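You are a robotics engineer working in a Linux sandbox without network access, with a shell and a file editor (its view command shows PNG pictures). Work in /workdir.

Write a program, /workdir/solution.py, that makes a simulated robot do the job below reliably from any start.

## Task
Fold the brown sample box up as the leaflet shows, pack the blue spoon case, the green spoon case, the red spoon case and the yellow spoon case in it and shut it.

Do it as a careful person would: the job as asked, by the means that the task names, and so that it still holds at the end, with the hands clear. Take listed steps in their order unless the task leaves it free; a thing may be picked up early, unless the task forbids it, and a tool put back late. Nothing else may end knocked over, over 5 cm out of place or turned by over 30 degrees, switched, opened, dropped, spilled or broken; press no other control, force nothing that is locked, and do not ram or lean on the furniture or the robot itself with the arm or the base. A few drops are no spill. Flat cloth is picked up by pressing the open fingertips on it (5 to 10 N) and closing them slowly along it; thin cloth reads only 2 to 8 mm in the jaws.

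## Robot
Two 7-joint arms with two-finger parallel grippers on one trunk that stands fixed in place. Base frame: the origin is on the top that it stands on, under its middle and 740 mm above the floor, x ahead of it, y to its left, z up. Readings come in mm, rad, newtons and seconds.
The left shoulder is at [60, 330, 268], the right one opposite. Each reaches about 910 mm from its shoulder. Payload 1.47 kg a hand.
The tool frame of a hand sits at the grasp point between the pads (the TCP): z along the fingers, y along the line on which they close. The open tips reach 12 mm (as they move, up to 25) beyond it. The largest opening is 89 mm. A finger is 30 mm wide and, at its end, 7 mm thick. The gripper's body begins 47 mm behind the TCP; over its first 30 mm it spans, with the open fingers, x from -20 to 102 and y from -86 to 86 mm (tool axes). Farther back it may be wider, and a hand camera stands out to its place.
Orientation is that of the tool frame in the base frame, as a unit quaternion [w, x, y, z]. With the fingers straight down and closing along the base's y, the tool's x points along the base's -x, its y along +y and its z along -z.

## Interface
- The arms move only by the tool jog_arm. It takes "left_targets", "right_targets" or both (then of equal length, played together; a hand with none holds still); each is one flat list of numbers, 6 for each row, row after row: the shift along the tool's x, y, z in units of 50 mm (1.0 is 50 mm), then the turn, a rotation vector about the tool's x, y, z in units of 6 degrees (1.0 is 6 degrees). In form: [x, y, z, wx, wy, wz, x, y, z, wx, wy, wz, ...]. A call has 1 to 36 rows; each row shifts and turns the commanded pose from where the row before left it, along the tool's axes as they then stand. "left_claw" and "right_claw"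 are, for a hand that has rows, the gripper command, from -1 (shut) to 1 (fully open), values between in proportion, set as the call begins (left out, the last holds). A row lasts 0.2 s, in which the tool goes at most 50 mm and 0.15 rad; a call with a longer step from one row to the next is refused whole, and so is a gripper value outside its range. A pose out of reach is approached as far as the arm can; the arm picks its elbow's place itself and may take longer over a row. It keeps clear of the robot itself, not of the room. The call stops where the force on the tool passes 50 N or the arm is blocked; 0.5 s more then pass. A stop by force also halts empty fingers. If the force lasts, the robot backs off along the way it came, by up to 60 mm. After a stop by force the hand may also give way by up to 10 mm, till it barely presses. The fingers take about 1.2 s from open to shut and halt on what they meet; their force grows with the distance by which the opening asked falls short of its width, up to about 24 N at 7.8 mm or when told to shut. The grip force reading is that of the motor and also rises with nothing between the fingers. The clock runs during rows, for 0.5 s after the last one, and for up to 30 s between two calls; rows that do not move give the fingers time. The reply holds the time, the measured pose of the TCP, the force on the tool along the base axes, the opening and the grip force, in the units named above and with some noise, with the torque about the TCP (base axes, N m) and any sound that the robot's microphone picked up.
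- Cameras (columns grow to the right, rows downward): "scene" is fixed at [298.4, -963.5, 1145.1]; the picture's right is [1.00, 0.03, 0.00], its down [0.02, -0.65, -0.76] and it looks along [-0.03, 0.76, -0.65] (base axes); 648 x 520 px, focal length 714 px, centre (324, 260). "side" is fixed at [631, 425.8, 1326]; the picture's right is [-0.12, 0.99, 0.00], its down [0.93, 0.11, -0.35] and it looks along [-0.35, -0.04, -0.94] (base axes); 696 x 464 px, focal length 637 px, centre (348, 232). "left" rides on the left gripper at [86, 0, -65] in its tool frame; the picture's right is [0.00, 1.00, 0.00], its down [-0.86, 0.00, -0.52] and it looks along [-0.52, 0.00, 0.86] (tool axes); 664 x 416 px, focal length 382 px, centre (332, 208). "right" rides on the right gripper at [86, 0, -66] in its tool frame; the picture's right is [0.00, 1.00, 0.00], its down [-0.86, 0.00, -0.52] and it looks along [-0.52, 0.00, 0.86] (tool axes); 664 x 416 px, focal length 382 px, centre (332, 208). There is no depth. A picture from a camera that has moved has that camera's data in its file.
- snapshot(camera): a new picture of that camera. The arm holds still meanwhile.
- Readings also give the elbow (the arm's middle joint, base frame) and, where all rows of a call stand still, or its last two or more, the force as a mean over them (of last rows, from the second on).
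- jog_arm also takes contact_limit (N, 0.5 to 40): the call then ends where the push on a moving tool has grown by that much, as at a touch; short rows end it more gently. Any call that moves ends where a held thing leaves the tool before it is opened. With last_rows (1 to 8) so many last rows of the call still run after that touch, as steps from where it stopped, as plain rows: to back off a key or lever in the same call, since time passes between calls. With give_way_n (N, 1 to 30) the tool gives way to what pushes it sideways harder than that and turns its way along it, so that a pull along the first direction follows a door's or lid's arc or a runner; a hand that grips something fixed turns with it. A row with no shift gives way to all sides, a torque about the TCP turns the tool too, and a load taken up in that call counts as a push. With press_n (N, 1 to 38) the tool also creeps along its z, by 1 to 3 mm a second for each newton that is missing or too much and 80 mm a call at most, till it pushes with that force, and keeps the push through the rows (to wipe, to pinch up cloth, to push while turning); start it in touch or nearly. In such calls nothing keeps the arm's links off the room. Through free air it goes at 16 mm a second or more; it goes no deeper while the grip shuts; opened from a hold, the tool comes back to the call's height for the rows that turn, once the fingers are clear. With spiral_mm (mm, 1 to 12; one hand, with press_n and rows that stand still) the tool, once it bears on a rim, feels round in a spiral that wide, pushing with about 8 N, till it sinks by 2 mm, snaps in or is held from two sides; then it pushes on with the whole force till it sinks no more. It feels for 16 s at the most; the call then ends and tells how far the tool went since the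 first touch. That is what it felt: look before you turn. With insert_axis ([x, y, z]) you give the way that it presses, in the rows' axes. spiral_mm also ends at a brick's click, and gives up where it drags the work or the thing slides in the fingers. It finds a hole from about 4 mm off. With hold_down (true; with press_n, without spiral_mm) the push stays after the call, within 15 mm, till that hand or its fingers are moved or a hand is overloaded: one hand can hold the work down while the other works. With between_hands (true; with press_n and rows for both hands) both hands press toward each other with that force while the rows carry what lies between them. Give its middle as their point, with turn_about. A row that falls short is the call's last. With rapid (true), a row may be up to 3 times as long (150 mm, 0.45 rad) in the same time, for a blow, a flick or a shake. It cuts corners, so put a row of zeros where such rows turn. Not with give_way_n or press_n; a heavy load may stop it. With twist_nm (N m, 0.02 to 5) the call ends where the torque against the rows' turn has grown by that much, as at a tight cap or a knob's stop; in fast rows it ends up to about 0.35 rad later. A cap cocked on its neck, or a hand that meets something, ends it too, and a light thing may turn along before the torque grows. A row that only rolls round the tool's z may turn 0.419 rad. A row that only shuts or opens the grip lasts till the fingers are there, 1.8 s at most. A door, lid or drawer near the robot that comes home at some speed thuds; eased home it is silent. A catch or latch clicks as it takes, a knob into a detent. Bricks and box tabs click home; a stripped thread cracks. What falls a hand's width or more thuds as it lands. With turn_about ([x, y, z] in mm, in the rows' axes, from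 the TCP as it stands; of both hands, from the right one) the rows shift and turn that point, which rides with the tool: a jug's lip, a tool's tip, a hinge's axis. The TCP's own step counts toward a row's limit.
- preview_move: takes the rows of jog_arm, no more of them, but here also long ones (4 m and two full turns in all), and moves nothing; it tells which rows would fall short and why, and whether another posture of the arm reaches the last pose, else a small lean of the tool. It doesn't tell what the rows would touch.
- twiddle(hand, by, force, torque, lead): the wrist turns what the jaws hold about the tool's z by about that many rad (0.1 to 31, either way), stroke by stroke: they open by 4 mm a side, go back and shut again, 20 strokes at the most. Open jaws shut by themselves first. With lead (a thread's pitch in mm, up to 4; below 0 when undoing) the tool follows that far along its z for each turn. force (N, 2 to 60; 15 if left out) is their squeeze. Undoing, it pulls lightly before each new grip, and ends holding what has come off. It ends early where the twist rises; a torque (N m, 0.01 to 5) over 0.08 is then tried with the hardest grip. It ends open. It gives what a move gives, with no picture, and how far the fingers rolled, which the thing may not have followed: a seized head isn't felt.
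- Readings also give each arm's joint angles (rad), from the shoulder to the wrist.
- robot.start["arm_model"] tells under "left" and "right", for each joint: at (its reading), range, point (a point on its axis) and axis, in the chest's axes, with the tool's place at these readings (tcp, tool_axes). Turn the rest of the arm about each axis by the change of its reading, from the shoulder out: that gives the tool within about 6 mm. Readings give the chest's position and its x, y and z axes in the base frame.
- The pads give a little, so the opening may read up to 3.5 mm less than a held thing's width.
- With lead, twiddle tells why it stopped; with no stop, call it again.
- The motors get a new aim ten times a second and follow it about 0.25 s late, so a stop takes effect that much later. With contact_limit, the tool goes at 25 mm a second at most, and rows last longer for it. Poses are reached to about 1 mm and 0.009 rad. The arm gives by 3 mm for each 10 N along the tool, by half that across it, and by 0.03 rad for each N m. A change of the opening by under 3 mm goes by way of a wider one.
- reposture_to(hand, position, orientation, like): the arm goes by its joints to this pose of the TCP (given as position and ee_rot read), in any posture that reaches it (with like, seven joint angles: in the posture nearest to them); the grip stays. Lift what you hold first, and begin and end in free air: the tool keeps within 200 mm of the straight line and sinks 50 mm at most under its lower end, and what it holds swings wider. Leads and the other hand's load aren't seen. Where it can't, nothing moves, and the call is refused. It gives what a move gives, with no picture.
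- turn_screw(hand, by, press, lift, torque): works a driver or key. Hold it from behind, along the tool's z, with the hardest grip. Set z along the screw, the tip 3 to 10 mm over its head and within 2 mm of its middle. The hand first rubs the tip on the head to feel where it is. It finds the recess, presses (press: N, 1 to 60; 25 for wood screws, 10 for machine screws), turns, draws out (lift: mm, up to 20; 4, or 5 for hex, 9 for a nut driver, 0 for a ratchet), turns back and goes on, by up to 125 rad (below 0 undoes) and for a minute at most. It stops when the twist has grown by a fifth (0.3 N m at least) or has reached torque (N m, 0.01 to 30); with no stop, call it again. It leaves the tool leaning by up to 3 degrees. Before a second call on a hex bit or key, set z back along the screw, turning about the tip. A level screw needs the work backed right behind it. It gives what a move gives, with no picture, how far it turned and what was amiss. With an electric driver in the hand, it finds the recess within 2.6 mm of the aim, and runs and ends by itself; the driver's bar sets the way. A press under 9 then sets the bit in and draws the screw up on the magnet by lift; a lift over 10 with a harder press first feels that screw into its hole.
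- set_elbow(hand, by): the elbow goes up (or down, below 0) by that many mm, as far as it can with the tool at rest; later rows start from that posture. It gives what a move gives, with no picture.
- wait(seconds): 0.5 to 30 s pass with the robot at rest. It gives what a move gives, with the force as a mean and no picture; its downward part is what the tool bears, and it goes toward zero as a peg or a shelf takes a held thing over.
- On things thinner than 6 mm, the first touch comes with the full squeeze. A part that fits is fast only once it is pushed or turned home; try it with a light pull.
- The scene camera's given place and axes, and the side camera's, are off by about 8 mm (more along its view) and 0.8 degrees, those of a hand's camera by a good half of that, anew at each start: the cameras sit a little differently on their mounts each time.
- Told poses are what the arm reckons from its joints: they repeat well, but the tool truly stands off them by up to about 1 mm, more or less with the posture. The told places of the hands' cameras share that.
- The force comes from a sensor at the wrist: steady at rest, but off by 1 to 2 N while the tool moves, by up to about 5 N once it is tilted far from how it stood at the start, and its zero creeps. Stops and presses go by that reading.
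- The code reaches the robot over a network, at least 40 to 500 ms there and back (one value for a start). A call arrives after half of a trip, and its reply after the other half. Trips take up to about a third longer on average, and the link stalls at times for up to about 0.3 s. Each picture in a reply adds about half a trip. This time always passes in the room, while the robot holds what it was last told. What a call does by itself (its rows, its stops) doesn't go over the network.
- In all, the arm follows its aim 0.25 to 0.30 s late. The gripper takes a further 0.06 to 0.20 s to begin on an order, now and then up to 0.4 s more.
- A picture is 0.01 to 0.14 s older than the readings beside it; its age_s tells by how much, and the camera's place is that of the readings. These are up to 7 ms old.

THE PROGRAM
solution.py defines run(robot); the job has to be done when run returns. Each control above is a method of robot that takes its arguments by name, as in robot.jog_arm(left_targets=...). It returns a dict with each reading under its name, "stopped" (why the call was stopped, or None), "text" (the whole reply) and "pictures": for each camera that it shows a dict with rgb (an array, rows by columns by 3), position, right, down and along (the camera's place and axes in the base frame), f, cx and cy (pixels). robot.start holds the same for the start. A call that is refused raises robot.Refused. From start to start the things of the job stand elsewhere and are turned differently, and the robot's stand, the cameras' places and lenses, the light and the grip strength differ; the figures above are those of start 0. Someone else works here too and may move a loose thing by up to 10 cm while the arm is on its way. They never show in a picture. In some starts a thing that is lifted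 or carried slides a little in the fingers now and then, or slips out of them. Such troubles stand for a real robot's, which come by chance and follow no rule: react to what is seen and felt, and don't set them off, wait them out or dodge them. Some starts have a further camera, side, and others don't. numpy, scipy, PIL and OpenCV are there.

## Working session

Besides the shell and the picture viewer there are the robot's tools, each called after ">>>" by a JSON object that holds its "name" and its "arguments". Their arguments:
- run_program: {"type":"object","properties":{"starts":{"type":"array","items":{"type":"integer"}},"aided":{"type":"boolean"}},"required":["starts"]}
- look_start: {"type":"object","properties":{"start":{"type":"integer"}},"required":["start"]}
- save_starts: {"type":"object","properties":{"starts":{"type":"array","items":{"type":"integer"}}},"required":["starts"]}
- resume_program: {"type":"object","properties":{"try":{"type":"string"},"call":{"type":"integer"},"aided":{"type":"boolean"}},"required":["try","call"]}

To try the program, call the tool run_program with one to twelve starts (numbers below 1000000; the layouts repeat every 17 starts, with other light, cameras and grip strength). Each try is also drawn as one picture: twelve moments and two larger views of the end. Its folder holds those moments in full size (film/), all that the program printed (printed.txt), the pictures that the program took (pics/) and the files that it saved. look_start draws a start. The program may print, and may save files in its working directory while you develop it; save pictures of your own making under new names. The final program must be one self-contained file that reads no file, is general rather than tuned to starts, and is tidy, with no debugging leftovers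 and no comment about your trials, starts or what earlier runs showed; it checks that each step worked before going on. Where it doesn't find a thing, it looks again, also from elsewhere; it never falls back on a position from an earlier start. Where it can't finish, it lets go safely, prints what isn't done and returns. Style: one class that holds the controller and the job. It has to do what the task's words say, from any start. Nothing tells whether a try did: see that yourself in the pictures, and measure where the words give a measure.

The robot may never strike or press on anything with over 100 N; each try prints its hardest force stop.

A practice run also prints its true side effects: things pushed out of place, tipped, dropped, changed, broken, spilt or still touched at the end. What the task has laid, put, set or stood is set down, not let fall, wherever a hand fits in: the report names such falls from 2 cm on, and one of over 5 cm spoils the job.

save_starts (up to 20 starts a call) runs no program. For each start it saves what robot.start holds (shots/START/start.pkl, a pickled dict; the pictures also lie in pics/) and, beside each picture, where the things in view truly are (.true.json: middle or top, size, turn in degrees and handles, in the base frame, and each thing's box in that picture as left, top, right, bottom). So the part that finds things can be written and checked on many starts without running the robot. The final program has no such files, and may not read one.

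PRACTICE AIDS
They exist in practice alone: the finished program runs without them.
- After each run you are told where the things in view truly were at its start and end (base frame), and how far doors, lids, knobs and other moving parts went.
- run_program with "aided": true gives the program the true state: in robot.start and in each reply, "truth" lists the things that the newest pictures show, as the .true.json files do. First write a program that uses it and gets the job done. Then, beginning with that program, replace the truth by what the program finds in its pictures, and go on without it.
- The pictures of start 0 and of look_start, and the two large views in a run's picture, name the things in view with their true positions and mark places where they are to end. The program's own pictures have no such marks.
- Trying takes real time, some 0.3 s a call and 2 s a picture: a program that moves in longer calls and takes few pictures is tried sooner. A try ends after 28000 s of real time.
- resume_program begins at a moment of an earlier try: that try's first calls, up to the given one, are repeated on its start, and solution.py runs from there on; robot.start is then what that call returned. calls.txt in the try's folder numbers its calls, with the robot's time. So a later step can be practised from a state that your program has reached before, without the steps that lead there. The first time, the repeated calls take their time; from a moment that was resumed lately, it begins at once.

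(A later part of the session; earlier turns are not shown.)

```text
truly, at the end (base frame, mm): brown sample box middle [252.0, -396.0, 2.0], turned -25.0 degrees; blue spoon case middle [480.0, -476.0, 14.0], turned -114.0 degrees; brown sample box inside top [252.0, -395.0, 3.0], turned -25.0 degrees; green spoon case middle [435.0, -563.0, 14.0], turned -119.0 degrees; red spoon case middle [546.0, -510.0, 14.0], turned -121.0 degrees; yellow spoon case middle [501.0, -597.0, 14.0], turned -115.0 degrees; brown sample box wall top middle [203.0, -503.0, 2.0], turned to -0.0 degrees (shut 90.0, open 0.0); brown sample box front wall middle [214.0, -478.0, 2.0], turned to -0.0 degrees (shut 90.0, open 0.0); brown sample box inner wall middle [191.0, -527.0, 2.0], turned to -0.0 degrees (shut 90.0, open 0.0); brown sample box lid middle [325.0, -237.0, 2.0], turned to -0.0 degrees (shut 90.0, open 0.0); brown sample box left lid wing middle [232.0, -191.0, 2.0], turned to 0.0 degrees (shut 90.0, open 0.0); brown sample box lid flap middle [359.0, -164.0, 2.0], turned to 0.0 degrees (shut 90.0, open 0.0); brown sample box left front ear middle [109.0, -432.0, 2.0], turned to -0.0 degrees (shut 90.0, open 0.0); brown sample box back wall middle [290.0, -314.0, 2.0], turned to -0.0 degrees (shut 90.0, open 0.0); brown sample box right front ear middle [317.0, -529.0, 2.0], turned to -0.0 degrees (shut 90.0, open 0.0); brown sample box left back ear middle [185.0, -267.0, 2.0], turned to 0.0 degrees (shut 90.0, open 0.0)
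truly, parts that move: brown sample box lid flap turns from 90 (shut) to 0 (open) degrees: 0 at the start, 0 to 0 on the way, 0 at the end; brown sample box right side turns from 90 (shut) to 0 (open) degrees: 0 at the start, 0 to 0 on the way, 0 at the end; brown sample box right front ear turns from 90 (shut) to 0 (open) degrees: -0 at the start, -0 to -0 on the way, -0 at the end; brown sample box lid turns from 90 (shut) to 0 (open) degrees: -0 at the start, -0 to -0 on the way, -0 at the end; brown sample box left lid wing turns from 90 (shut) to 0 (open) degrees: 0 at the start, 0 to 0 on the way, 0 at the end; brown sample box right back ear turns from 90 (shut) to 0 (open) degrees: 0 at the start, 0 to 0 on the way, 0 at the end; brown sample box right lid wing turns from 90 (shut) to 0 (open) degrees: 0 at the start, 0 to 0 on the way, 0 at the end; brown sample box front wall turns from 90 (shut) to 0 (open) degrees: -0 at the start, -0 to -0 on the way, -0 at the end
left 0.22 [211.5 -50.  246.6] [-1.  0.  0.] 7.7
right 0.17 [ 350.  -261.5  246.6] [0. 1. 0.] 17.1
left 0.17 [250.  211.5 246.6] [-0. -1.  0.] 23.1
right 0.14 [ 350.  -188.5  246.6] [-0. -1.  0.] 31.2
left 0.09 [ 269.2 -166.7  246.6] [0.5 0.9 0. ] 41.4
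left 0.07 [230.8 216.7 246.6] [-0.5 -0.9  0. ] 50.1
right 0.05 [ 369.2 -633.3  246.6] [ 0.5 -0.9  0. ] 56.3
left 0.04 [269.2 166.7 246.6] [ 0.5 -0.9  0. ] 61.9
0.9247660457412131 [ 250. -390.  244.] 0.35333333333333333 [ 248.9 -393.9  244.7]
left 0.71 [ 300. -150.  270.] [0.9 0.5 0. ] 66.4
left 0.32 [ 300. -200.  270.] [0.9 0.5 0. ] 68.0
right 0.76 [ 250. -550.  270.] [ 0.5 -0.9  0. ] 70.0
right 0.51 [ 200. -500.  270.] [-0.9 -0.5  0. ] 73.0

start 3: the program ran to its end; ended at 80 s after 56 calls; force stops 0; side effects: none; picture: runs/042_start3/film.png
truly, at the start (base frame, mm): brown sample box middle [166.0, -41.0, 2.0], turned 117.0 degrees; blue spoon case middle [252.0, 225.0, 14.0], turned 89.0 degrees; brown sample box inside top [164.0, -42.0, 3.0], turned 117.0 degrees; green spoon case middle [259.0, 323.0, 14.0], turned 84.0 degrees; red spoon case middle [178.0, 231.0, 14.0], turned 82.0 degrees; yellow spoon case middle [185.0, 329.0, 14.0], turned 88.0 degrees; brown sample box inner wall middle [293.0, 25.0, 2.0], turned to 0.0 degrees (shut 90.0, open 0.0); brown sample box wall top middle [270.0, 13.0, 2.0], turned to -0.0 degrees (shut 90.0, open 0.0); brown sample box front wall middle [246.0, 1.0, 2.0], turned to -0.0 degrees (shut 90.0, open 0.0); brown sample box left front ear middle [301.0, -101.0, 2.0], turned to -0.0 degrees (shut 90.0, open 0.0); steel tray middle [219.0, 277.0, 6.0], turned 86.0 degrees; brown sample box right front ear middle [195.0, 104.0, 2.0], turned to -0.0 degrees (shut 90.0, open 0.0); brown sample box left side middle [219.0, -143.0, 2.0], turned to 0.0 degrees (shut 90.0, open 0.0); brown sample box right side middle [113.0, 61.0, 2.0], turned to 0.0 degrees (shut 90.0, open 0.0)
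truly, at the end (base frame, mm): brown sample box middle [166.0, -41.0, 2.0], turned 117.0 degrees; blue spoon case middle [252.0, 225.0, 14.0], turned 89.0 degrees; brown sample box inside top [164.0, -42.0, 3.0], turned 117.0 degrees; green spoon case middle [259.0, 323.0, 14.0], turned 84.0 degrees; red spoon case middle [178.0, 231.0, 14.0], turned 82.0 degrees; yellow spoon case middle [185.0, 329.0, 14.0], turned 88.0 degrees; brown sample box inner wall middle [293.0, 25.0, 2.0], turned to 0.0 degrees (shut 90.0, open 0.0); brown sample box wall top middle [270.0, 13.0, 2.0], turned to -0.0 degrees (shut 90.0, open 0.0); brown sample box right front ear middle [195.0, 104.0, 2.0], turned to -0.0 degrees (shut 90.0, open 0.0); brown sample box front wall middle [246.0, 1.0, 2.0], turned to -0.0 degrees (shut 90.0, open 0.0); steel tray middle [219.0, 277.0, 6.0], turned 86.0 degrees; brown sample box right side middle [113.0, 61.0, 2.0], turned to 0.0 degrees (shut 90.0, open 0.0); brown sample box left front ear middle [301.0, -101.0, 2.0], turned to -0.0 degrees (shut 90.0, open 0.0); brown sample box left side middle [219.0, -143.0, 2.0], turned to 0.0 degrees (shut 90.0, open 0.0); brown sample box right back ear middle [33.0, 20.0, 2.0], turned to 0.0 degrees (shut 90.0, open 0.0); brown sample box back wall middle [86.0, -83.0, 2.0], turned to -0.0 degrees (shut 90.0, open 0.0)
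truly, parts that move: brown sample box inner wall turns from 90 (shut) to 0 (open) degrees: 0 at the start, 0 to 0 on the way, 0 at the end; brown sample box wall top turns from 90 (shut) to 0 (open) degrees: -0 at the start, -0 to -0 on the way, -0 at the end; brown sample box front wall turns from 90 (shut) to 0 (open) degrees: -0 at the start, -0 to -0 on the way, -0 at the end; brown sample box left front ear turns from 90 (shut) to 0 (open) degrees: -0 at the start, -0 to -0 on the way, -0 at the end; brown sample box right front ear turns from 90 (shut) to 0 (open) degrees: -0 at the start, -0 to -0 on the way, -0 at the end; brown sample box left side turns from 90 (shut) to 0 (open) degrees: 0 at the start, 0 to 0 on the way, 0 at the end; brown sample box right side turns from 90 (shut) to 0 (open) degrees: 0 at the start, 0 to 0 on the way, 0 at the end; brown sample box back wall turns from 90 (shut) to 0 (open) degrees: -0 at the start, -0 to -0 on the way, -0 at the end
right 0.22 [211.5  50.  246.6] [-1.  0.  0.] 8.0
left 0.17 [419.2 366.7 246.6] [ 0.5 -0.9  0. ] 18.7
right 0.18 [ 400.  -261.5  246.6] [0. 1. 0.] 25.1
right 0.14 [ 350.  -138.5  246.6] [-0. -1.  0.] 34.4
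right 0.11 [ 369.2 -166.7  246.6] [0.5 0.9 0. ] 42.8
left 0.06 [450.  261.5 246.6] [-0. -1.  0.] 48.4
left 0.05 [350.  238.5 246.6] [0. 1. 0.] 57.5
0.7899438504337315 [165. -40.  28.] 0.4123989218328841 [166.3 -42.6  28. ]
left 0.76 [ 200. -150.  270.] [ 0.5 -0.9  0. ] 64.0
left 0.52 [300. 100. 270.] [0. 1. 0.] 67.8
right 0.71 [300.  50. 270.] [1. 0. 0.] 74.0
right 0.46 [300. 100. 270.] [0. 1. 0.] 79.8

start 4: the program ran to its end; ended at 53 s after 47 calls; force stops 0; side effects: none; picture: runs/042_start4/film.png
truly, at the start (base frame, mm): brown sample box middle [153.0, 76.0, 2.0], turned 109.0 degrees; blue spoon case middle [251.0, 322.0, 14.0], turned 89.0 degrees; brown sample box inside top [152.0, 76.0, 3.0], turned 109.0 degrees; green spoon case middle [257.0, 419.0, 14.0], turned 84.0 degrees; red spoon case middle [177.0, 326.0, 14.0], turned 82.0 degrees; yellow spoon case middle [183.0, 424.0, 14.0], turned 88.0 degrees; blue t-shirt middle [-31.0, 651.0, 22.0], its own corners (two of the hem, then the upper outer ends) [[-190.0, 760.0, 40.0], [80.0, 751.0, 34.0], [126.0, 628.0, 20.0], [-169.0, 605.0, 36.0]], the middle of its top edge [4.0, 526.0, 44.0], 23% lying open; laundry basket middle [-35.0, 650.0, 25.0], turned 90.0 degrees; brown sample box inner wall middle [289.0, 123.0, 2.0], turned to 0.0 degrees (shut 90.0, open 0.0); brown sample box wall top middle [264.0, 115.0, 2.0], turned to -0.0 degrees (shut 90.0, open 0.0); brown sample box left front ear middle [278.0, -2.0, 2.0], turned to -0.0 degrees (shut 90.0, open 0.0); brown sample box front wall middle [239.0, 106.0, 2.0], turned to -0.0 degrees (shut 90.0, open 0.0); steel tray middle [217.0, 373.0, 6.0], turned 86.0 degrees; brown sample box left side middle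 [191.0, -32.0, 2.0], turned to 0.0 degrees (shut 90.0, open 0.0); brown sample box right front ear middle [203.0, 215.0, 2.0], turned to -0.0 degrees (shut 90.0, open 0.0); brown sample box right side middle [116.0, 185.0, 2.0], turned to 0.0 degrees (shut 90.0, open 0.0)
truly, at the end (base frame, mm): brown sample box middle [153.0, 76.0, 2.0], turned 109.0 degrees; blue spoon case middle [251.0, 322.0, 14.0], turned 89.0 degrees; brown sample box inside top [152.0, 76.0, 3.0], turned 109.0 degrees; green spoon case middle [257.0, 419.0, 14.0], turned 84.0 degrees; red spoon case middle [177.0, 326.0, 14.0], turned 82.0 degrees; yellow spoon case middle [183.0, 424.0, 14.0], turned 88.0 degrees; brown sample box left side middle [191.0, -32.0, 2.0], turned to 0.0 degrees (shut 90.0, open 0.0); brown sample box left front ear middle [278.0, -2.0, 2.0], turned to -0.0 degrees (shut 90.0, open 0.0); blue t-shirt middle [-31.0, 651.0, 22.0], its own corners (two of the hem, then the upper outer ends) [[-190.0, 760.0, 40.0], [80.0, 751.0, 34.0], [126.0, 628.0, 20.0], [-169.0, 605.0, 36.0]], the middle of its top edge [4.0, 526.0, 44.0], 23% lying open; brown sample box left back ear middle [106.0, -62.0, 2.0], turned to 0.0 degrees (shut 90.0, open 0.0); brown sample box front wall middle [239.0, 106.0, 2.0], turned to -0.0 degrees (shut 90.0, open 0.0); laundry basket middle [-35.0, 650.0, 25.0], turned 90.0 degrees; brown sample box wall top middle [264.0, 115.0, 2.0], turned to -0.0 degrees (shut 90.0, open 0.0); brown sample box back wall middle [68.0, 47.0, 2.0], turned to -0.0 degrees (shut 90.0, open 0.0); brown sample box inner wall middle [289.0, 123.0, 2.0], turned to 0.0 degrees (shut 90.0, open 0.0); steel tray middle [217.0, 373.0, 6.0], turned 86.0 degrees
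truly, parts that move: brown sample box inner wall turns from 90 (shut) to 0 (open) degrees: 0 at the start, 0 to 0 on the way, 0 at the end; brown sample box wall top turns from 90 (shut) to 0 (open) degrees: -0 at the start, -0 to -0 on the way, -0 at the end; brown sample box left front ear turns from 90 (shut) to 0 (open) degrees: -0 at the start, -0 to -0 on the way, -0 at the end; brown sample box front wall turns from 90 (shut) to 0 (open) degrees: -0 at the start, -0 to -0 on the way, -0 at the end; brown sample box left side turns from 90 (shut) to 0 (open) degrees: 0 at the start, 0 to 0 on the way, 0 at the end; brown sample box right front ear turns from 90 (shut) to 0 (open) degrees: -0 at the start, -0 to -0 on the way, -0 at the end; brown sample box right side turns from 90 (shut) to 0 (open) degrees: 0 at the start, 0 to 0 on the way, 0 at the end; brown sample box left back ear turns from 90 (shut) to 0 (open) degrees: 0 at the start, 0 to 0 on the way, 0 at the end
right 0.22 [211.5  50.  246.6] [-1.  0.  0.] 6.8
right 0.2 [ 350.  -261.5  246.6] [0. 1. 0.] 12.0
right 0.16 [283.3 180.8 246.6] [ 0.9 -0.5  0. ] 19.5
right 0.14 [ 469.2 -283.3  246.6] [ 0.5 -0.9  0. ] 26.1
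left 0.09 [ 80.8 583.3 246.6] [-0.5  0.9  0. ] 31.2
right 0.07 [ 538.5 -350.   246.6] [1. 0. 0.] 36.5
left 0.04 [ 80.8 516.7 246.6] [-0.5 -0.9  0. ] 42.9
0.7916176087273685 [145.  80.  20.] 0.42857142857142855 [152.8  82.2  18.5]
right 0.63 [300. -50. 270.] [1. 0. 0.] 49.8
right 0.43 [200.   0. 270.] [ 0.5 -0.9  0. ] 52.4

start 5: the program ran to its end; ended at 80 s after 60 calls; force stops 0; side effects: none; picture: runs/042_start5/film.png
truly, at the start (base frame, mm): brown sample box middle [216.0, -38.0, 2.0], turned 118.0 degrees; blue spoon case middle [265.0, 235.0, 14.0], turned 98.0 degrees; brown sample box inside top [215.0, -39.0, 3.0], turned 118.0 degrees; green spoon case middle [256.0, 333.0, 14.0], turned 93.0 degrees; red spoon case middle [191.0, 228.0, 14.0], turned 91.0 degrees; yellow spoon case middle [182.0, 326.0, 14.0], turned 97.0 degrees; brown sample box inner wall middle [344.0, 29.0, 2.0], turned to 0.0 degrees (shut 90.0, open 0.0); brown sample box wall top middle [320.0, 16.0, 2.0], turned to -0.0 degrees (shut 90.0, open 0.0); brown sample box front wall middle [296.0, 4.0, 2.0], turned to -0.0 degrees (shut 90.0, open 0.0); brown sample box left front ear middle [351.0, -97.0, 2.0], turned to -0.0 degrees (shut 90.0, open 0.0); brown sample box right front ear middle [245.0, 107.0, 2.0], turned to -0.0 degrees (shut 90.0, open 0.0); brown sample box left side middle [270.0, -140.0, 2.0], turned to 0.0 degrees (shut 90.0, open 0.0); steel tray middle [223.0, 280.0, 6.0], turned 95.0 degrees; brown sample box right side middle [163.0, 64.0, 2.0], turned to 0.0 degrees (shut 90.0, open 0.0); brown sample box back wall middle [136.0, -80.0, 2.0], turned to -0.0 degrees (shut 90.0, open 0.0); brown sample box left back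 ear middle [190.0, -181.0, 2.0], turned to 0.0 degrees (shut 90.0, open 0.0)
truly, at the end (base frame, mm): brown sample box middle [216.0, -38.0, 2.0], turned 118.0 degrees; blue spoon case middle [265.0, 235.0, 14.0], turned 98.0 degrees; brown sample box inside top [215.0, -39.0, 3.0], turned 118.0 degrees; green spoon case middle [256.0, 333.0, 14.0], turned 93.0 degrees; red spoon case middle [191.0, 228.0, 14.0], turned 91.0 degrees; yellow spoon case middle [182.0, 326.0, 14.0], turned 97.0 degrees; brown sample box inner wall middle [344.0, 29.0, 2.0], turned to 0.0 degrees (shut 90.0, open 0.0); brown sample box wall top middle [320.0, 16.0, 2.0], turned to -0.0 degrees (shut 90.0, open 0.0); brown sample box right front ear middle [245.0, 107.0, 2.0], turned to -0.0 degrees (shut 90.0, open 0.0); brown sample box front wall middle [296.0, 4.0, 2.0], turned to -0.0 degrees (shut 90.0, open 0.0); steel tray middle [223.0, 280.0, 6.0], turned 95.0 degrees; brown sample box right side middle [163.0, 64.0, 2.0], turned to 0.0 degrees (shut 90.0, open 0.0); brown sample box left front ear middle [351.0, -97.0, 2.0], turned to -0.0 degrees (shut 90.0, open 0.0); brown sample box left side middle [270.0, -140.0, 2.0], turned to 0.0 degrees (shut 90.0, open 0.0); brown sample box right back ear middle [84.0, 23.0, 2.0], turned to 0.0 degrees (shut 90.0, open 0.0); brown sample box back wall middle [136.0, -80.0, 2.0], turned to -0.0 degrees (shut 90.0, open 0.0)
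truly, parts that move: brown sample box inner wall turns from 90 (shut) to 0 (open) degrees: 0 at the start, 0 to 0 on the way, 0 at the end; brown sample box wall top turns from 90 (shut) to 0 (open) degrees: -0 at the start, -0 to -0 on the way, -0 at the end; brown sample box front wall turns from 90 (shut) to 0 (open) degrees: -0 at the start, -0 to -0 on the way, -0 at the end; brown sample box left front ear turns from 90 (shut) to 0 (open) degrees: -0 at the start, -0 to -0 on the way, -0 at the end; brown sample box right front ear turns from 90 (shut) to 0 (open) degrees: -0 at the start, -0 to -0 on the way, -0 at the end; brown sample box left side turns from 90 (shut) to 0 (open) degrees: 0 at the start, 0 to 0 on the way, 0 at the end; brown sample box right side turns from 90 (shut) to 0 (open) degrees: 0 at the start, 0 to 0 on the way, 0 at the end; brown sample box back wall turns from 90 (shut) to 0 (open) degrees: -0 at the start, -0 to -0 on the way, -0 at the end
right 0.22 [538.5  50.  246.6] [1. 0. 0.] 10.1
right 0.2 [ 469.2 -583.3  246.6] [ 0.5 -0.9  0. ] 15.9
left 0.17 [438.5 300.  246.6] [1. 0. 0.] 23.2
left 0.11 [416.7 230.8 246.6] [-0.9 -0.5  0. ] 30.4
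right 0.1 [ 438.5 -400.   246.6] [1. 0. 0.] 35.7
right 0.07 [ 350.  -138.5  246.6] [-0. -1.  0.] 42.8
right 0.06 [ 469.2 -266.7  246.6] [0.5 0.9 0. ] 50.8
left 0.05 [383.3 480.8 246.6] [ 0.9 -0.5  0. ] 56.7
0.8555267438139932 [215. -35.  28.] 0.48523206751054854 [217.6 -37.1  27.7]
left 0.72 [350. 100. 270.] [0. 1. 0.] 62.6
left 0.63 [ 199.9 -200.3  269.4] [ 0.5 -0.9 -0. ] 67.6
right 0.7 [ 350. -100.  270.] [ 0.9 -0.5  0. ] 73.9
right 0.57 [350. 100. 270.] [0. 1. 0.] 79.8

start 6: the program ran to its end; ended at 63 s after 53 calls; force stops 0; side effects: none; picture: runs/042_start6/film.png
truly, at the start (base frame, mm): brown sample box middle [214.0, -27.0, 2.0], turned 83.0 degrees; blue spoon case middle [286.0, 330.0, 14.0], turned -159.0 degrees; brown sample box inside top [213.0, -26.0, 3.0], turned 83.0 degrees; green spoon case middle [193.0, 300.0, 14.0], turned -164.0 degrees; red spoon case middle [309.0, 260.0, 14.0], turned -166.0 degrees; yellow spoon case middle [216.0, 230.0, 14.0], turned -160.0 degrees; brown sample box right front ear middle [320.0, 76.0, 2.0], turned to -0.0 degrees (shut 90.0, open 0.0); brown sample box inner wall middle [357.0, -44.0, 2.0], turned to 0.0 degrees (shut 90.0, open 0.0); brown sample box wall top middle [331.0, -41.0, 2.0], turned to -0.0 degrees (shut 90.0, open 0.0); brown sample box front wall middle [304.0, -37.0, 2.0], turned to -0.0 degrees (shut 90.0, open 0.0); brown sample box right side middle [228.0, 88.0, 2.0], turned to 0.0 degrees (shut 90.0, open 0.0); brown sample box left front ear middle [292.0, -152.0, 2.0], turned to -0.0 degrees (shut 90.0, open 0.0); brown sample box right back ear middle [139.0, 98.0, 2.0], turned to 0.0 degrees (shut 90.0, open 0.0); steel tray middle [251.0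, 280.0, 6.0], turned -162.0 degrees; brown sample box left side middle [201.0, -141.0, 2.0], turned to 0.0 degrees (shut 90.0, open 0.0); brown sample box back wall middle [125.0, -16.0, 2.0], turned to -0.0 degrees (shut 90.0, open 0.0)
truly, at the end (base frame, mm): brown sample box middle [214.0, -27.0, 2.0], turned 83.0 degrees; blue spoon case middle [286.0, 330.0, 14.0], turned -159.0 degrees; brown sample box inside top [213.0, -26.0, 3.0], turned 83.0 degrees; green spoon case middle [193.0, 300.0, 14.0], turned -164.0 degrees; red spoon case middle [309.0, 260.0, 14.0], turned -166.0 degrees; yellow spoon case middle [216.0, 230.0, 14.0], turned -160.0 degrees; brown sample box inner wall middle [357.0, -44.0, 2.0], turned to 0.0 degrees (shut 90.0, open 0.0); brown sample box wall top middle [331.0, -41.0, 2.0], turned to -0.0 degrees (shut 90.0, open 0.0); brown sample box front wall middle [304.0, -37.0, 2.0], turned to -0.0 degrees (shut 90.0, open 0.0); brown sample box left front ear middle [292.0, -152.0, 2.0], turned to -0.0 degrees (shut 90.0, open 0.0); brown sample box left side middle [201.0, -141.0, 2.0], turned to 0.0 degrees (shut 90.0, open 0.0); brown sample box right front ear middle [320.0, 76.0, 2.0], turned to -0.0 degrees (shut 90.0, open 0.0); steel tray middle [251.0, 280.0, 6.0], turned -162.0 degrees; brown sample box right side middle [228.0, 88.0, 2.0], turned to 0.0 degrees (shut 90.0, open 0.0); brown sample box back wall middle [125.0, -16.0, 2.0], turned to -0.0 degrees (shut 90.0, open 0.0); brown sample box left back ear middle [112.0, -130.0, 2.0], turned to 0.0 degrees (shut 90.0, open 0.0)
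truly, parts that move: brown sample box right front ear turns from 90 (shut) to 0 (open) degrees: -0 at the start, -0 to -0 on the way, -0 at the end; brown sample box inner wall turns from 90 (shut) to 0 (open) degrees: 0 at the start, 0 to 0 on the way, 0 at the end; brown sample box wall top turns from 90 (shut) to 0 (open) degrees: -0 at the start, -0 to -0 on the way, -0 at the end; brown sample box front wall turns from 90 (shut) to 0 (open) degrees: -0 at the start, -0 to -0 on the way, -0 at the end; brown sample box right side turns from 90 (shut) to 0 (open) degrees: 0 at the start, 0 to 0 on the way, 0 at the end; brown sample box left front ear turns from 90 (shut) to 0 (open) degrees: -0 at the start, -0 to -0 on the way, -0 at the end; brown sample box right back ear turns from 90 (shut) to 0 (open) degrees: 0 at the start, 0 to 0 on the way, 0 at the end; brown sample box left side turns from 90 (shut) to 0 (open) degrees: 0 at the start, 0 to 0 on the way, 0 at the end
right 0.22 [211.5  50.  246.6] [-1.  0.  0.] 8.1
right 0.19 [ 438.5 -350.   246.6] [1. 0. 0.] 14.2
left 0.17 [438.5 400.  246.6] [1. 0. 0.] 21.2
right 0.13 [ 469.2 -266.7  246.6] [0.5 0.9 0. ] 26.1
left 0.11 [419.2 366.7 246.6] [ 0.5 -0.9  0. ] 31.4
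right 0.09 [ 350.  -138.5  246.6] [-0. -1.  0.] 38.8
right 0.04 [ 433.3 -230.8  246.6] [0.9 0.5 0. ] 45.5
0.7844814685903803 [210. -25. 352.] 0.2818181818181818 [219.3 -19.1 353.2]
left 0.72 [400. -50. 270.] [0.9 0.5 0. ] 50.6
left 0.5 [ 350. -100.  270.] [ 0.5 -0.9  0. ] 55.4
right 0.72 [400. -50. 270.] [0.9 0.5 0. ] 59.6
right 0.5 [ 350. -100.  270.] [ 0.5 -0.9  0. ] 62.5

start 7: the program ran to its end; ended at 89 s after 60 calls; force stops 0; side effects: none; picture: runs/042_start7/film.png
truly, at the start (base frame, mm): brown sample box middle [180.0, 9.0, 2.0], turned 97.0 degrees; blue spoon case middle [272.0, 220.0, 14.0], turned 90.0 degrees; brown sample box inside top [178.0, 9.0, 3.0], turned 97.0 degrees; green spoon case middle [277.0, 318.0, 14.0], turned 85.0 degrees; red spoon case middle [198.0, 223.0, 14.0], turned 83.0 degrees; yellow spoon case middle [203.0, 321.0, 14.0], turned 89.0 degrees; brown sample box inner wall middle [322.0, 27.0, 2.0], turned to 0.0 degrees (shut 90.0, open 0.0); brown sample box wall top middle [296.0, 24.0, 2.0], turned to -0.0 degrees (shut 90.0, open 0.0); brown sample box front wall middle [269.0, 21.0, 2.0], turned to -0.0 degrees (shut 90.0, open 0.0); brown sample box left front ear middle [286.0, -93.0, 2.0], turned to -0.0 degrees (shut 90.0, open 0.0); steel tray middle [238.0, 271.0, 6.0], turned 87.0 degrees; brown sample box right front ear middle [257.0, 135.0, 2.0], turned to -0.0 degrees (shut 90.0, open 0.0); brown sample box left side middle [194.0, -105.0, 2.0], turned to 0.0 degrees (shut 90.0, open 0.0); brown sample box right side middle [166.0, 124.0, 2.0], turned to 0.0 degrees (shut 90.0, open 0.0)
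truly, at the end (base frame, mm): brown sample box middle [180.0, 9.0, 2.0], turned 97.0 degrees; blue spoon case middle [272.0, 220.0, 14.0], turned 90.0 degrees; brown sample box inside top [178.0, 9.0, 3.0], turned 97.0 degrees; green spoon case middle [277.0, 318.0, 14.0], turned 85.0 degrees; red spoon case middle [198.0, 223.0, 14.0], turned 83.0 degrees; yellow spoon case middle [203.0, 321.0, 14.0], turned 89.0 degrees; brown sample box inner wall middle [322.0, 27.0, 2.0], turned to 0.0 degrees (shut 90.0, open 0.0); brown sample box wall top middle [296.0, 24.0, 2.0], turned to -0.0 degrees (shut 90.0, open 0.0); brown sample box front wall middle [269.0, 21.0, 2.0], turned to -0.0 degrees (shut 90.0, open 0.0); brown sample box right front ear middle [257.0, 135.0, 2.0], turned to -0.0 degrees (shut 90.0, open 0.0); steel tray middle [238.0, 271.0, 6.0], turned 87.0 degrees; brown sample box left front ear middle [286.0, -93.0, 2.0], turned to -0.0 degrees (shut 90.0, open 0.0); brown sample box right side middle [166.0, 124.0, 2.0], turned to 0.0 degrees (shut 90.0, open 0.0); brown sample box left side middle [194.0, -105.0, 2.0], turned to 0.0 degrees (shut 90.0, open 0.0); brown sample box back wall middle [90.0, -2.0, 2.0], turned to -0.0 degrees (shut 90.0, open 0.0); brown sample box right back ear middle [77.0, 113.0, 2.0], turned to 0.0 degrees (shut 90.0, open 0.0)
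truly, parts that move: brown sample box inner wall turns from 90 (shut) to 0 (open) degrees: 0 at the start, 0 to 0 on the way, 0 at the end; brown sample box wall top turns from 90 (shut) to 0 (open) degrees: -0 at the start, -0 to -0 on the way, -0 at the end; brown sample box front wall turns from 90 (shut) to 0 (open) degrees: -0 at the start, -0 to -0 on the way, -0 at the end; brown sample box left front ear turns from 90 (shut) to 0 (open) degrees: -0 at the start, -0 to -0 on the way, -0 at the end; brown sample box right front ear turns from 90 (shut) to 0 (open) degrees: -0 at the start, -0 to -0 on the way, -0 at the end; brown sample box left side turns from 90 (shut) to 0 (open) degrees: 0 at the start, 0 to 0 on the way, 0 at the end; brown sample box right side turns from 90 (shut) to 0 (open) degrees: 0 at the start, 0 to 0 on the way, 0 at the end; brown sample box right back ear turns from 90 (shut) to 0 (open) degrees: 0 at the start, 0 to 0 on the way, 0 at the end
right 0.22 [538.5 -50.  246.6] [1. 0. 0.] 11.4
left 0.17 [400.  211.5 246.6] [-0. -1.  0.] 23.1
right 0.19 [ 469.2 -633.3  246.6] [ 0.5 -0.9  0. ] 32.0
left 0.14 [ 350.  -188.5  246.6] [-0. -1.  0.] 38.9
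right 0.08 [ 388.5 -450.   246.6] [1. 0. 0.] 45.9
left 0.09 [419.2 366.7 246.6] [ 0.5 -0.9  0. ] 55.1
left 0.05 [433.3 230.8 246.6] [ 0.9 -0.5  0. ] 62.4
right 0.05 [ 469.2 -366.7  246.6] [0.5 0.9 0. ] 69.2
0.8038052771644991 [175.  10.   8.] 0.5912408759124088 [176.    9.1   7.7]
left 0.69 [350.  50. 270.] [ 0.9 -0.5  0. ] 72.9
left 0.48 [350.  50. 270.] [0.5 0.9 0. ] 76.4
right 0.69 [350.  50. 270.] [ 0.9 -0.5  0. ] 83.0
right 0.48 [350.  50. 270.] [0.5 0.9 0. ] 88.1

start 8: the program ran to its end; ended at 52 s after 42 calls; force stops 0; side effects: none; picture: runs/042_start8/film.png
truly, at the start (base frame, mm): brown sample box middle [64.0, -163.0, 2.0], turned -86.0 degrees; blue spoon case middle [104.0, -537.0, 14.0], turned 0.0 degrees; brown sample box inside top [66.0, -163.0, 3.0], turned -86.0 degrees; green spoon case middle [201.0, -542.0, 14.0], turned -5.0 degrees; red spoon case middle [108.0, -463.0, 14.0], turned -7.0 degrees; yellow spoon case middle [206.0, -469.0, 14.0], turned -1.0 degrees; box leaflet middle [492.0, -116.0, 133.0], turned -74.0 degrees; brown sample box lid flap middle [319.0, -145.0, 2.0], turned to 0.0 degrees (shut 90.0, open 0.0); brown sample box left lid wing middle [234.0, -46.0, 2.0], turned to 0.0 degrees (shut 90.0, open 0.0); brown sample box lid middle [239.0, -150.0, 2.0], turned to -0.0 degrees (shut 90.0, open 0.0); brown sample box right lid wing middle [249.0, -254.0, 2.0], turned to 0.0 degrees (shut 90.0, open 0.0); blue t-shirt middle [281.0, -750.0, 22.0], its own corners (two of the hem, then the upper outer ends) [[441.0, -860.0, 40.0], [171.0, -851.0, 34.0], [124.0, -728.0, 20.0], [419.0, -704.0, 36.0]], the middle of its top edge [247.0, -626.0, 44.0], 23% lying open; laundry basket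 middle [285.0, -750.0, 25.0], turned -90.0 degrees; brown sample box back wall middle [154.0, -157.0, 2.0], turned to -0.0 degrees (shut 90.0, open 0.0); brown sample box left back ear middle [145.0, -42.0, 2.0], turned to 0.0 degrees (shut 90.0, open 0.0); steel tray middle [155.0, -503.0, 6.0], turned -3.0 degrees
truly, at the end (base frame, mm): brown sample box middle [64.0, -163.0, 2.0], turned -86.0 degrees; blue spoon case middle [104.0, -537.0, 14.0], turned 0.0 degrees; brown sample box inside top [66.0, -163.0, 3.0], turned -86.0 degrees; green spoon case middle [201.0, -542.0, 14.0], turned -5.0 degrees; red spoon case middle [108.0, -463.0, 14.0], turned -7.0 degrees; yellow spoon case middle [206.0, -469.0, 14.0], turned -1.0 degrees; brown sample box lid middle [239.0, -150.0, 2.0], turned to -0.0 degrees (shut 90.0, open 0.0); brown sample box left lid wing middle [234.0, -46.0, 2.0], turned to 0.0 degrees (shut 90.0, open 0.0); blue t-shirt middle [281.0, -750.0, 22.0], its own corners (two of the hem, then the upper outer ends) [[441.0, -860.0, 40.0], [171.0, -851.0, 34.0], [124.0, -728.0, 20.0], [419.0, -704.0, 36.0]], the middle of its top edge [247.0, -626.0, 44.0], 23% lying open; brown sample box lid flap middle [319.0, -145.0, 2.0], turned to 0.0 degrees (shut 90.0, open 0.0); laundry basket middle [285.0, -750.0, 25.0], turned -90.0 degrees; brown sample box back wall middle [154.0, -157.0, 2.0], turned to -0.0 degrees (shut 90.0, open 0.0); brown sample box left back ear middle [145.0, -42.0, 2.0], turned to 0.0 degrees (shut 90.0, open 0.0); box leaflet middle [492.0, -116.0, 133.0], turned -74.0 degrees; steel tray middle [155.0, -503.0, 6.0], turned -3.0 degrees; brown sample box right lid wing middle [249.0, -254.0, 2.0], turned to 0.0 degrees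 (shut 90.0, open 0.0)
truly, parts that move: brown sample box lid flap turns from 90 (shut) to 0 (open) degrees: 0 at the start, 0 to 0 on the way, 0 at the end; brown sample box left lid wing turns from 90 (shut) to 0 (open) degrees: 0 at the start, 0 to 0 on the way, 0 at the end; brown sample box lid turns from 90 (shut) to 0 (open) degrees: -0 at the start, -0 to -0 on the way, -0 at the end; brown sample box right lid wing turns from 90 (shut) to 0 (open) degrees: 0 at the start, 0 to 0 on the way, 0 at the end; brown sample box back wall turns from 90 (shut) to 0 (open) degrees: -0 at the start, -0 to -0 on the way, -0 at the end; brown sample box left back ear turns from 90 (shut) to 0 (open) degrees: 0 at the start, 0 to 0 on the way, 0 at the end; brown sample box right back ear turns from 90 (shut) to 0 (open) degrees: 0 at the start, 0 to 0 on the way, 0 at the end; brown sample box left side turns from 90 (shut) to 0 (open) degrees: 0 at the start, 0 to 0 on the way, 0 at the end
left 0.22 [ 211.5 -100.   246.6] [-1.  0.  0.] 7.2
left 0.18 [250.  261.5 246.6] [-0. -1.  0.] 12.8
right 0.16 [ 130.8 -683.3  246.6] [-0.5 -0.9  0. ] 18.2
left 0.1 [280.8 166.7 246.6] [-0.5 -0.9  0. ] 23.2
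left 0.07 [388.5 -50.  246.6] [1. 0. 0.] 30.5
left 0.03 [261.5 150.  246.6] [-1.  0.  0.] 38.8
0.6689586353171897 [  65. -160.  184.] 0.7050359712230215 [  64.  -159.2  184.1]
left 0.74 [ 300. -100.  270.] [ 0.9 -0.5  0. ] 44.4
left 0.52 [ 250. -100.  270.] [0.5 0.9 0. ] 47.5

start 9: the program ran to its end; ended at 47 s after 46 calls; force stops 0; side effects: none; picture: runs/042_start9/film.png
truly, at the start (base frame, mm): brown sample box middle [32.0, -169.0, 2.0], turned -89.0 degrees; blue spoon case middle [265.0, -446.0, 14.0], turned 177.0 degrees; brown sample box inside top [33.0, -169.0, 3.0], turned -89.0 degrees; green spoon case middle [167.0, -437.0, 14.0], turned 172.0 degrees; red spoon case middle [257.0, -520.0, 14.0], turned 170.0 degrees; yellow spoon case middle [160.0, -510.0, 14.0], turned 176.0 degrees; box leaflet middle [502.0, -120.0, 133.0], turned -89.0 degrees; blue t-shirt middle [281.0, -751.0, 22.0], its own corners (two of the hem, then the upper outer ends) [[440.0, -860.0, 40.0], [171.0, -851.0, 34.0], [124.0, -728.0, 20.0], [419.0, -705.0, 36.0]], the middle of its top edge [246.0, -626.0, 44.0], 23% lying open; laundry basket middle [285.0, -750.0, 25.0], turned -90.0 degrees; brown sample box lid flap middle [287.0, -164.0, 2.0], turned to 0.0 degrees (shut 90.0, open 0.0); brown sample box left lid wing middle [208.0, -61.0, 2.0], turned to 0.0 degrees (shut 90.0, open 0.0); brown sample box lid middle [207.0, -166.0, 2.0], turned to -0.0 degrees (shut 90.0, open 0.0); steel tray middle [212.0, -478.0, 6.0], turned 174.0 degrees; brown sample box left back ear middle [119.0, -52.0, 2.0], turned to 0.0 degrees (shut 90.0, open 0.0); brown sample box right lid wing middle [212.0, -270.0, 2.0], turned to 0.0 degrees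 (shut 90.0, open 0.0); brown sample box back wall middle [122.0, -167.0, 2.0], turned to -0.0 degrees (shut 90.0, open 0.0)
truly, at the end (base frame, mm): brown sample box middle [32.0, -169.0, 2.0], turned -89.0 degrees; blue spoon case middle [265.0, -446.0, 14.0], turned 177.0 degrees; brown sample box inside top [33.0, -169.0, 3.0], turned -89.0 degrees; green spoon case middle [167.0, -437.0, 14.0], turned 172.0 degrees; red spoon case middle [257.0, -520.0, 14.0], turned 170.0 degrees; yellow spoon case middle [160.0, -510.0, 14.0], turned 176.0 degrees; brown sample box left lid wing middle [208.0, -61.0, 2.0], turned to 0.0 degrees (shut 90.0, open 0.0); brown sample box lid flap middle [287.0, -164.0, 2.0], turned to 0.0 degrees (shut 90.0, open 0.0); brown sample box lid middle [207.0, -166.0, 2.0], turned to -0.0 degrees (shut 90.0, open 0.0); brown sample box left back ear middle [119.0, -52.0, 2.0], turned to 0.0 degrees (shut 90.0, open 0.0); brown sample box back wall middle [122.0, -167.0, 2.0], turned to -0.0 degrees (shut 90.0, open 0.0); box leaflet middle [502.0, -120.0, 133.0], turned -89.0 degrees; steel tray middle [212.0, -478.0, 6.0], turned 174.0 degrees; brown sample box right lid wing middle [212.0, -270.0, 2.0], turned to 0.0 degrees (shut 90.0, open 0.0); brown sample box right side middle [34.0, -284.0, 2.0], turned to 0.0 degrees (shut 90.0, open 0.0); brown sample box right back ear middle [124.0, -282.0, 2.0], turned to 0.0 degrees (shut 90.0, open 0.0)
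truly, parts that move: brown sample box lid flap turns from 90 (shut) to 0 (open) degrees: 0 at the start, 0 to 0 on the way, 0 at the end; brown sample box left lid wing turns from 90 (shut) to 0 (open) degrees: 0 at the start, 0 to 0 on the way, 0 at the end; brown sample box lid turns from 90 (shut) to 0 (open) degrees: -0 at the start, -0 to -0 on the way, -0 at the end; brown sample box left back ear turns from 90 (shut) to 0 (open) degrees: 0 at the start, 0 to 0 on the way, 0 at the end; brown sample box right lid wing turns from 90 (shut) to 0 (open) degrees: 0 at the start, 0 to 0 on the way, 0 at the end; brown sample box back wall turns from 90 (shut) to 0 (open) degrees: -0 at the start, -0 to -0 on the way, -0 at the end; brown sample box left side turns from 90 (shut) to 0 (open) degrees: 0 at the start, 0 to 0 on the way, 0 at the end; brown sample box right back ear turns from 90 (shut) to 0 (open) degrees: 0 at the start, 0 to 0 on the way, 0 at the end
left 0.22 [211.5 -50.  246.6] [-1.  0.  0.] 6.6
right 0.17 [ 130.8 -633.3  246.6] [-0.5 -0.9  0. ] 11.0
left 0.15 [166.7 -19.2 246.6] [-0.9 -0.5  0. ] 15.1
left 0.11 [ 283.3 -180.8  246.6] [0.9 0.5 0. ] 22.2
left 0.1 [369.2 116.7 246.6] [ 0.5 -0.9  0. ] 28.2
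left 0.04 [ 319.2 -166.7  246.6] [0.5 0.9 0. ] 35.8
0.8547638540546468 [  30. -165.  180.] 0.5644768856447688 [  31.7 -167.7  180.8]
left 0.72 [ 250. -100.  270.] [0.5 0.9 0. ] 38.3
left 0.52 [ 250. -100.  270.] [ 0.9 -0.5  0. ] 41.0
right 0.04 [  50. -500.  270.] [-0.5 -0.9  0. ] 45.2
right 0.02 [  50. -500.  270.] [-0.5 -0.9  0. ] 47.1

start 10: the program ran to its end; ended at 58 s after 47 calls; force stops 0; side effects: none; picture: runs/042_start10/film.png
truly, at the start (base frame, mm): brown sample box middle [240.0, 2.0, 2.0], turned 112.0 degrees; blue spoon case middle [291.0, 291.0, 14.0], turned 94.0 degrees; brown sample box inside top [239.0, 2.0, 3.0], turned 112.0 degrees; green spoon case middle [289.0, 389.0, 14.0], turned 89.0 degrees; red spoon case middle [217.0, 289.0, 14.0], turned 87.0 degrees; yellow spoon case middle [215.0, 387.0, 14.0], turned 93.0 degrees; blue t-shirt middle [19.0, 601.0, 22.0], its own corners (two of the hem, then the upper outer ends) [[-140.0, 710.0, 40.0], [130.0, 701.0, 34.0], [176.0, 578.0, 20.0], [-119.0, 555.0, 36.0]], the middle of its top edge [54.0, 476.0, 44.0], 23% lying open; laundry basket middle [15.0, 600.0, 25.0], turned 90.0 degrees; brown sample box inner wall middle [374.0, 55.0, 2.0], turned to -0.0 degrees (shut 90.0, open 0.0); brown sample box wall top middle [349.0, 46.0, 2.0], turned to -0.0 degrees (shut 90.0, open 0.0); brown sample box left front ear middle [369.0, -70.0, 2.0], turned to -0.0 degrees (shut 90.0, open 0.0); brown sample box front wall middle [324.0, 36.0, 2.0], turned to -0.0 degrees (shut 90.0, open 0.0); brown sample box left side middle [283.0, -105.0, 2.0], turned to 0.0 degrees (shut 90.0, open 0.0); brown sample box right front ear middle [284.0, 143.0,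 2.0], turned to -0.0 degrees (shut 90.0, open 0.0); steel tray middle [253.0, 339.0, 6.0], turned 91.0 degrees; brown sample box right side middle [198.0, 109.0, 2.0], turned to 0.0 degrees (shut 90.0, open 0.0)
truly, at the end (base frame, mm): brown sample box middle [240.0, 2.0, 2.0], turned 112.0 degrees; blue spoon case middle [291.0, 291.0, 14.0], turned 94.0 degrees; brown sample box inside top [239.0, 2.0, 3.0], turned 112.0 degrees; green spoon case middle [289.0, 389.0, 14.0], turned 89.0 degrees; red spoon case middle [217.0, 289.0, 14.0], turned 87.0 degrees; yellow spoon case middle [215.0, 387.0, 14.0], turned 93.0 degrees; blue t-shirt middle [19.0, 601.0, 22.0], its own corners (two of the hem, then the upper outer ends) [[-140.0, 710.0, 40.0], [130.0, 701.0, 34.0], [176.0, 578.0, 20.0], [-119.0, 555.0, 36.0]], the middle of its top edge [54.0, 476.0, 44.0], 23% lying open; laundry basket middle [15.0, 600.0, 25.0], turned 90.0 degrees; brown sample box right front ear middle [284.0, 143.0, 2.0], turned to -0.0 degrees (shut 90.0, open 0.0); brown sample box front wall middle [324.0, 36.0, 2.0], turned to -0.0 degrees (shut 90.0, open 0.0); brown sample box wall top middle [349.0, 46.0, 2.0], turned to -0.0 degrees (shut 90.0, open 0.0); brown sample box inner wall middle [374.0, 55.0, 2.0], turned to -0.0 degrees (shut 90.0, open 0.0); brown sample box right side middle [198.0, 109.0, 2.0], turned to 0.0 degrees (shut 90.0, open 0.0); brown sample box left front ear middle [369.0, -70.0, 2.0], turned to -0.0 degrees (shut 90.0, open 0.0); brown sample box right back ear middle [115.0, 76.0, 2.0], turned to 0.0 degrees (shut 90.0, open 0.0); brown sample box back wall middle [157.0, -31.0, 2.0], turned to -0.0 degrees (shut 90.0, open 0.0)
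truly, parts that move: brown sample box inner wall turns from 90 (shut) to 0 (open) degrees: -0 at the start, -0 to -0 on the way, -0 at the end; brown sample box wall top turns from 90 (shut) to 0 (open) degrees: -0 at the start, -0 to -0 on the way, -0 at the end; brown sample box left front ear turns from 90 (shut) to 0 (open) degrees: -0 at the start, -0 to -0 on the way, -0 at the end; brown sample box front wall turns from 90 (shut) to 0 (open) degrees: -0 at the start, -0 to -0 on the way, -0 at the end; brown sample box left side turns from 90 (shut) to 0 (open) degrees: 0 at the start, 0 to 0 on the way, 0 at the end; brown sample box right front ear turns from 90 (shut) to 0 (open) degrees: -0 at the start, -0 to -0 on the way, -0 at the end; brown sample box right side turns from 90 (shut) to 0 (open) degrees: 0 at the start, 0 to 0 on the way, 0 at the end; brown sample box left back ear turns from 90 (shut) to 0 (open) degrees: 0 at the start, 0 to 0 on the way, 0 at the end
right 0.22 [ 538.5 -100.   246.6] [1. 0. 0.] 9.9
right 0.18 [350.  161.5 246.6] [-0. -1.  0.] 16.8
right 0.16 [ 433.3 -180.8  246.6] [0.9 0.5 0. ] 24.4
right 0.14 [ 469.2 -683.3  246.6] [ 0.5 -0.9  0. ] 30.0
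left 0.1 [116.7 519.2 246.6] [-0.9  0.5  0. ] 34.8
left 0.05 [ 16.7 530.8 246.6] [-0.9 -0.5  0. ] 40.1
right 0.03 [ 419.2 -366.7  246.6] [0.5 0.9 0. ] 46.4
0.8933867747950353 [230.   5.  20.] 0.36577181208053694 [234.2   1.5  21.9]
right 0.69 [ 350. -100.  270.] [ 0.9 -0.5  0. ] 55.0
right 0.55 [300. 100. 270.] [0. 1. 0.] 58.1

start 11: the program ran to its end; ended at 75 s after 55 calls; force stops 0; side effects: none; picture: runs/042_start11/film.png
truly, at the start (base frame, mm): brown sample box middle [247.0, 84.0, 2.0], turned 94.0 degrees; blue spoon case middle [215.0, 316.0, 14.0], turned 5.0 degrees; brown sample box inside top [246.0, 84.0, 3.0], turned 94.0 degrees; green spoon case middle [313.0, 319.0, 14.0], turned 0.0 degrees; red spoon case middle [212.0, 389.0, 14.0], turned -2.0 degrees; yellow spoon case middle [310.0, 393.0, 14.0], turned 4.0 degrees; brown sample box inner wall middle [391.0, 95.0, 2.0], turned to -0.0 degrees (shut 90.0, open 0.0); brown sample box left front ear middle [348.0, -24.0, 2.0], turned to -0.0 degrees (shut 90.0, open 0.0); brown sample box wall top middle [364.0, 93.0, 2.0], turned to -0.0 degrees (shut 90.0, open 0.0); brown sample box front wall middle [337.0, 91.0, 2.0], turned to -0.0 degrees (shut 90.0, open 0.0); brown sample box left side middle [256.0, -31.0, 2.0], turned to 0.0 degrees (shut 90.0, open 0.0); blue t-shirt middle [19.0, 601.0, 22.0], its own corners (two of the hem, then the upper outer ends) [[-140.0, 710.0, 40.0], [130.0, 701.0, 34.0], [176.0, 578.0, 20.0], [-119.0, 555.0, 36.0]], the middle of its top edge [54.0, 476.0, 44.0], 23% lying open; brown sample box right front ear middle [331.0, 205.0, 2.0], turned to -0.0 degrees (shut 90.0, open 0.0); laundry basket middle [15.0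, 600.0, 25.0], turned 90.0 degrees; brown sample box right side middle [239.0, 199.0, 2.0], turned to 0.0 degrees (shut 90.0, open 0.0); brown sample box left back ear middle [167.0, -38.0, 2.0], turned to 0.0 degrees (shut 90.0, open 0.0)
truly, at the end (base frame, mm): brown sample box middle [247.0, 84.0, 2.0], turned 94.0 degrees; blue spoon case middle [215.0, 316.0, 14.0], turned 5.0 degrees; brown sample box inside top [246.0, 84.0, 3.0], turned 94.0 degrees; green spoon case middle [313.0, 319.0, 14.0], turned 0.0 degrees; red spoon case middle [212.0, 389.0, 14.0], turned -2.0 degrees; yellow spoon case middle [310.0, 393.0, 14.0], turned 4.0 degrees; blue t-shirt middle [19.0, 601.0, 22.0], its own corners (two of the hem, then the upper outer ends) [[-140.0, 710.0, 40.0], [130.0, 701.0, 34.0], [176.0, 578.0, 20.0], [-119.0, 555.0, 36.0]], the middle of its top edge [54.0, 476.0, 44.0], 23% lying open; laundry basket middle [15.0, 600.0, 25.0], turned 90.0 degrees; brown sample box left side middle [256.0, -31.0, 2.0], turned to 0.0 degrees (shut 90.0, open 0.0); brown sample box left front ear middle [348.0, -24.0, 2.0], turned to -0.0 degrees (shut 90.0, open 0.0); brown sample box left back ear middle [167.0, -38.0, 2.0], turned to 0.0 degrees (shut 90.0, open 0.0); brown sample box front wall middle [337.0, 91.0, 2.0], turned to -0.0 degrees (shut 90.0, open 0.0); brown sample box wall top middle [364.0, 93.0, 2.0], turned to -0.0 degrees (shut 90.0, open 0.0); brown sample box inner wall middle [391.0, 95.0, 2.0], turned to -0.0 degrees (shut 90.0, open 0.0); brown sample box back wall middle [157.0, 77.0, 2.0], turned to -0.0 degrees (shut 90.0, open 0.0); brown sample box left lid wing middle [78.0, -34.0, 2.0], turned to 0.0 degrees (shut 90.0, open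 0.0)
truly, parts that move: brown sample box inner wall turns from 90 (shut) to 0 (open) degrees: -0 at the start, -0 to -0 on the way, -0 at the end; brown sample box left front ear turns from 90 (shut) to 0 (open) degrees: -0 at the start, -0 to -0 on the way, -0 at the end; brown sample box wall top turns from 90 (shut) to 0 (open) degrees: -0 at the start, -0 to -0 on the way, -0 at the end; brown sample box front wall turns from 90 (shut) to 0 (open) degrees: -0 at the start, -0 to -0 on the way, -0 at the end; brown sample box left side turns from 90 (shut) to 0 (open) degrees: 0 at the start, 0 to 0 on the way, 0 at the end; brown sample box right front ear turns from 90 (shut) to 0 (open) degrees: -0 at the start, -0 to -0 on the way, -0 at the end; brown sample box right side turns from 90 (shut) to 0 (open) degrees: 0 at the start, 0 to 0 on the way, 0 at the end; brown sample box left back ear turns from 90 (shut) to 0 (open) degrees: 0 at the start, 0 to 0 on the way, 0 at the end
right 0.22 [ 538.5 -100.   246.6] [1. 0. 0.] 10.1
right 0.18 [350.  161.5 246.6] [-0. -1.  0.] 17.3
right 0.16 [ 433.3 -180.8  246.6] [0.9 0.5 0. ] 25.2
right 0.12 [ 350.  -261.5  246.6] [0. 1. 0.] 31.5
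left 0.1 [116.7 519.2 246.6] [-0.9  0.5  0. ] 36.9
right 0.1 [ 350.  -188.5  246.6] [-0. -1.  0.] 45.6
left 0.05 [ 16.7 530.8 246.6] [-0.9 -0.5  0. ] 51.1
right 0.04 [ 430.8 -216.7  246.6] [-0.5  0.9  0. ] 60.2
0.8245136607776988 [245.  85.   4.] 0.37393162393162394 [254.8  85.3   4.4]
right 0.73 [400.  50. 270.] [ 0.5 -0.9  0. ] 70.8
right 0.33 [300. -50. 270.] [-0. -1.  0.] 74.8
```

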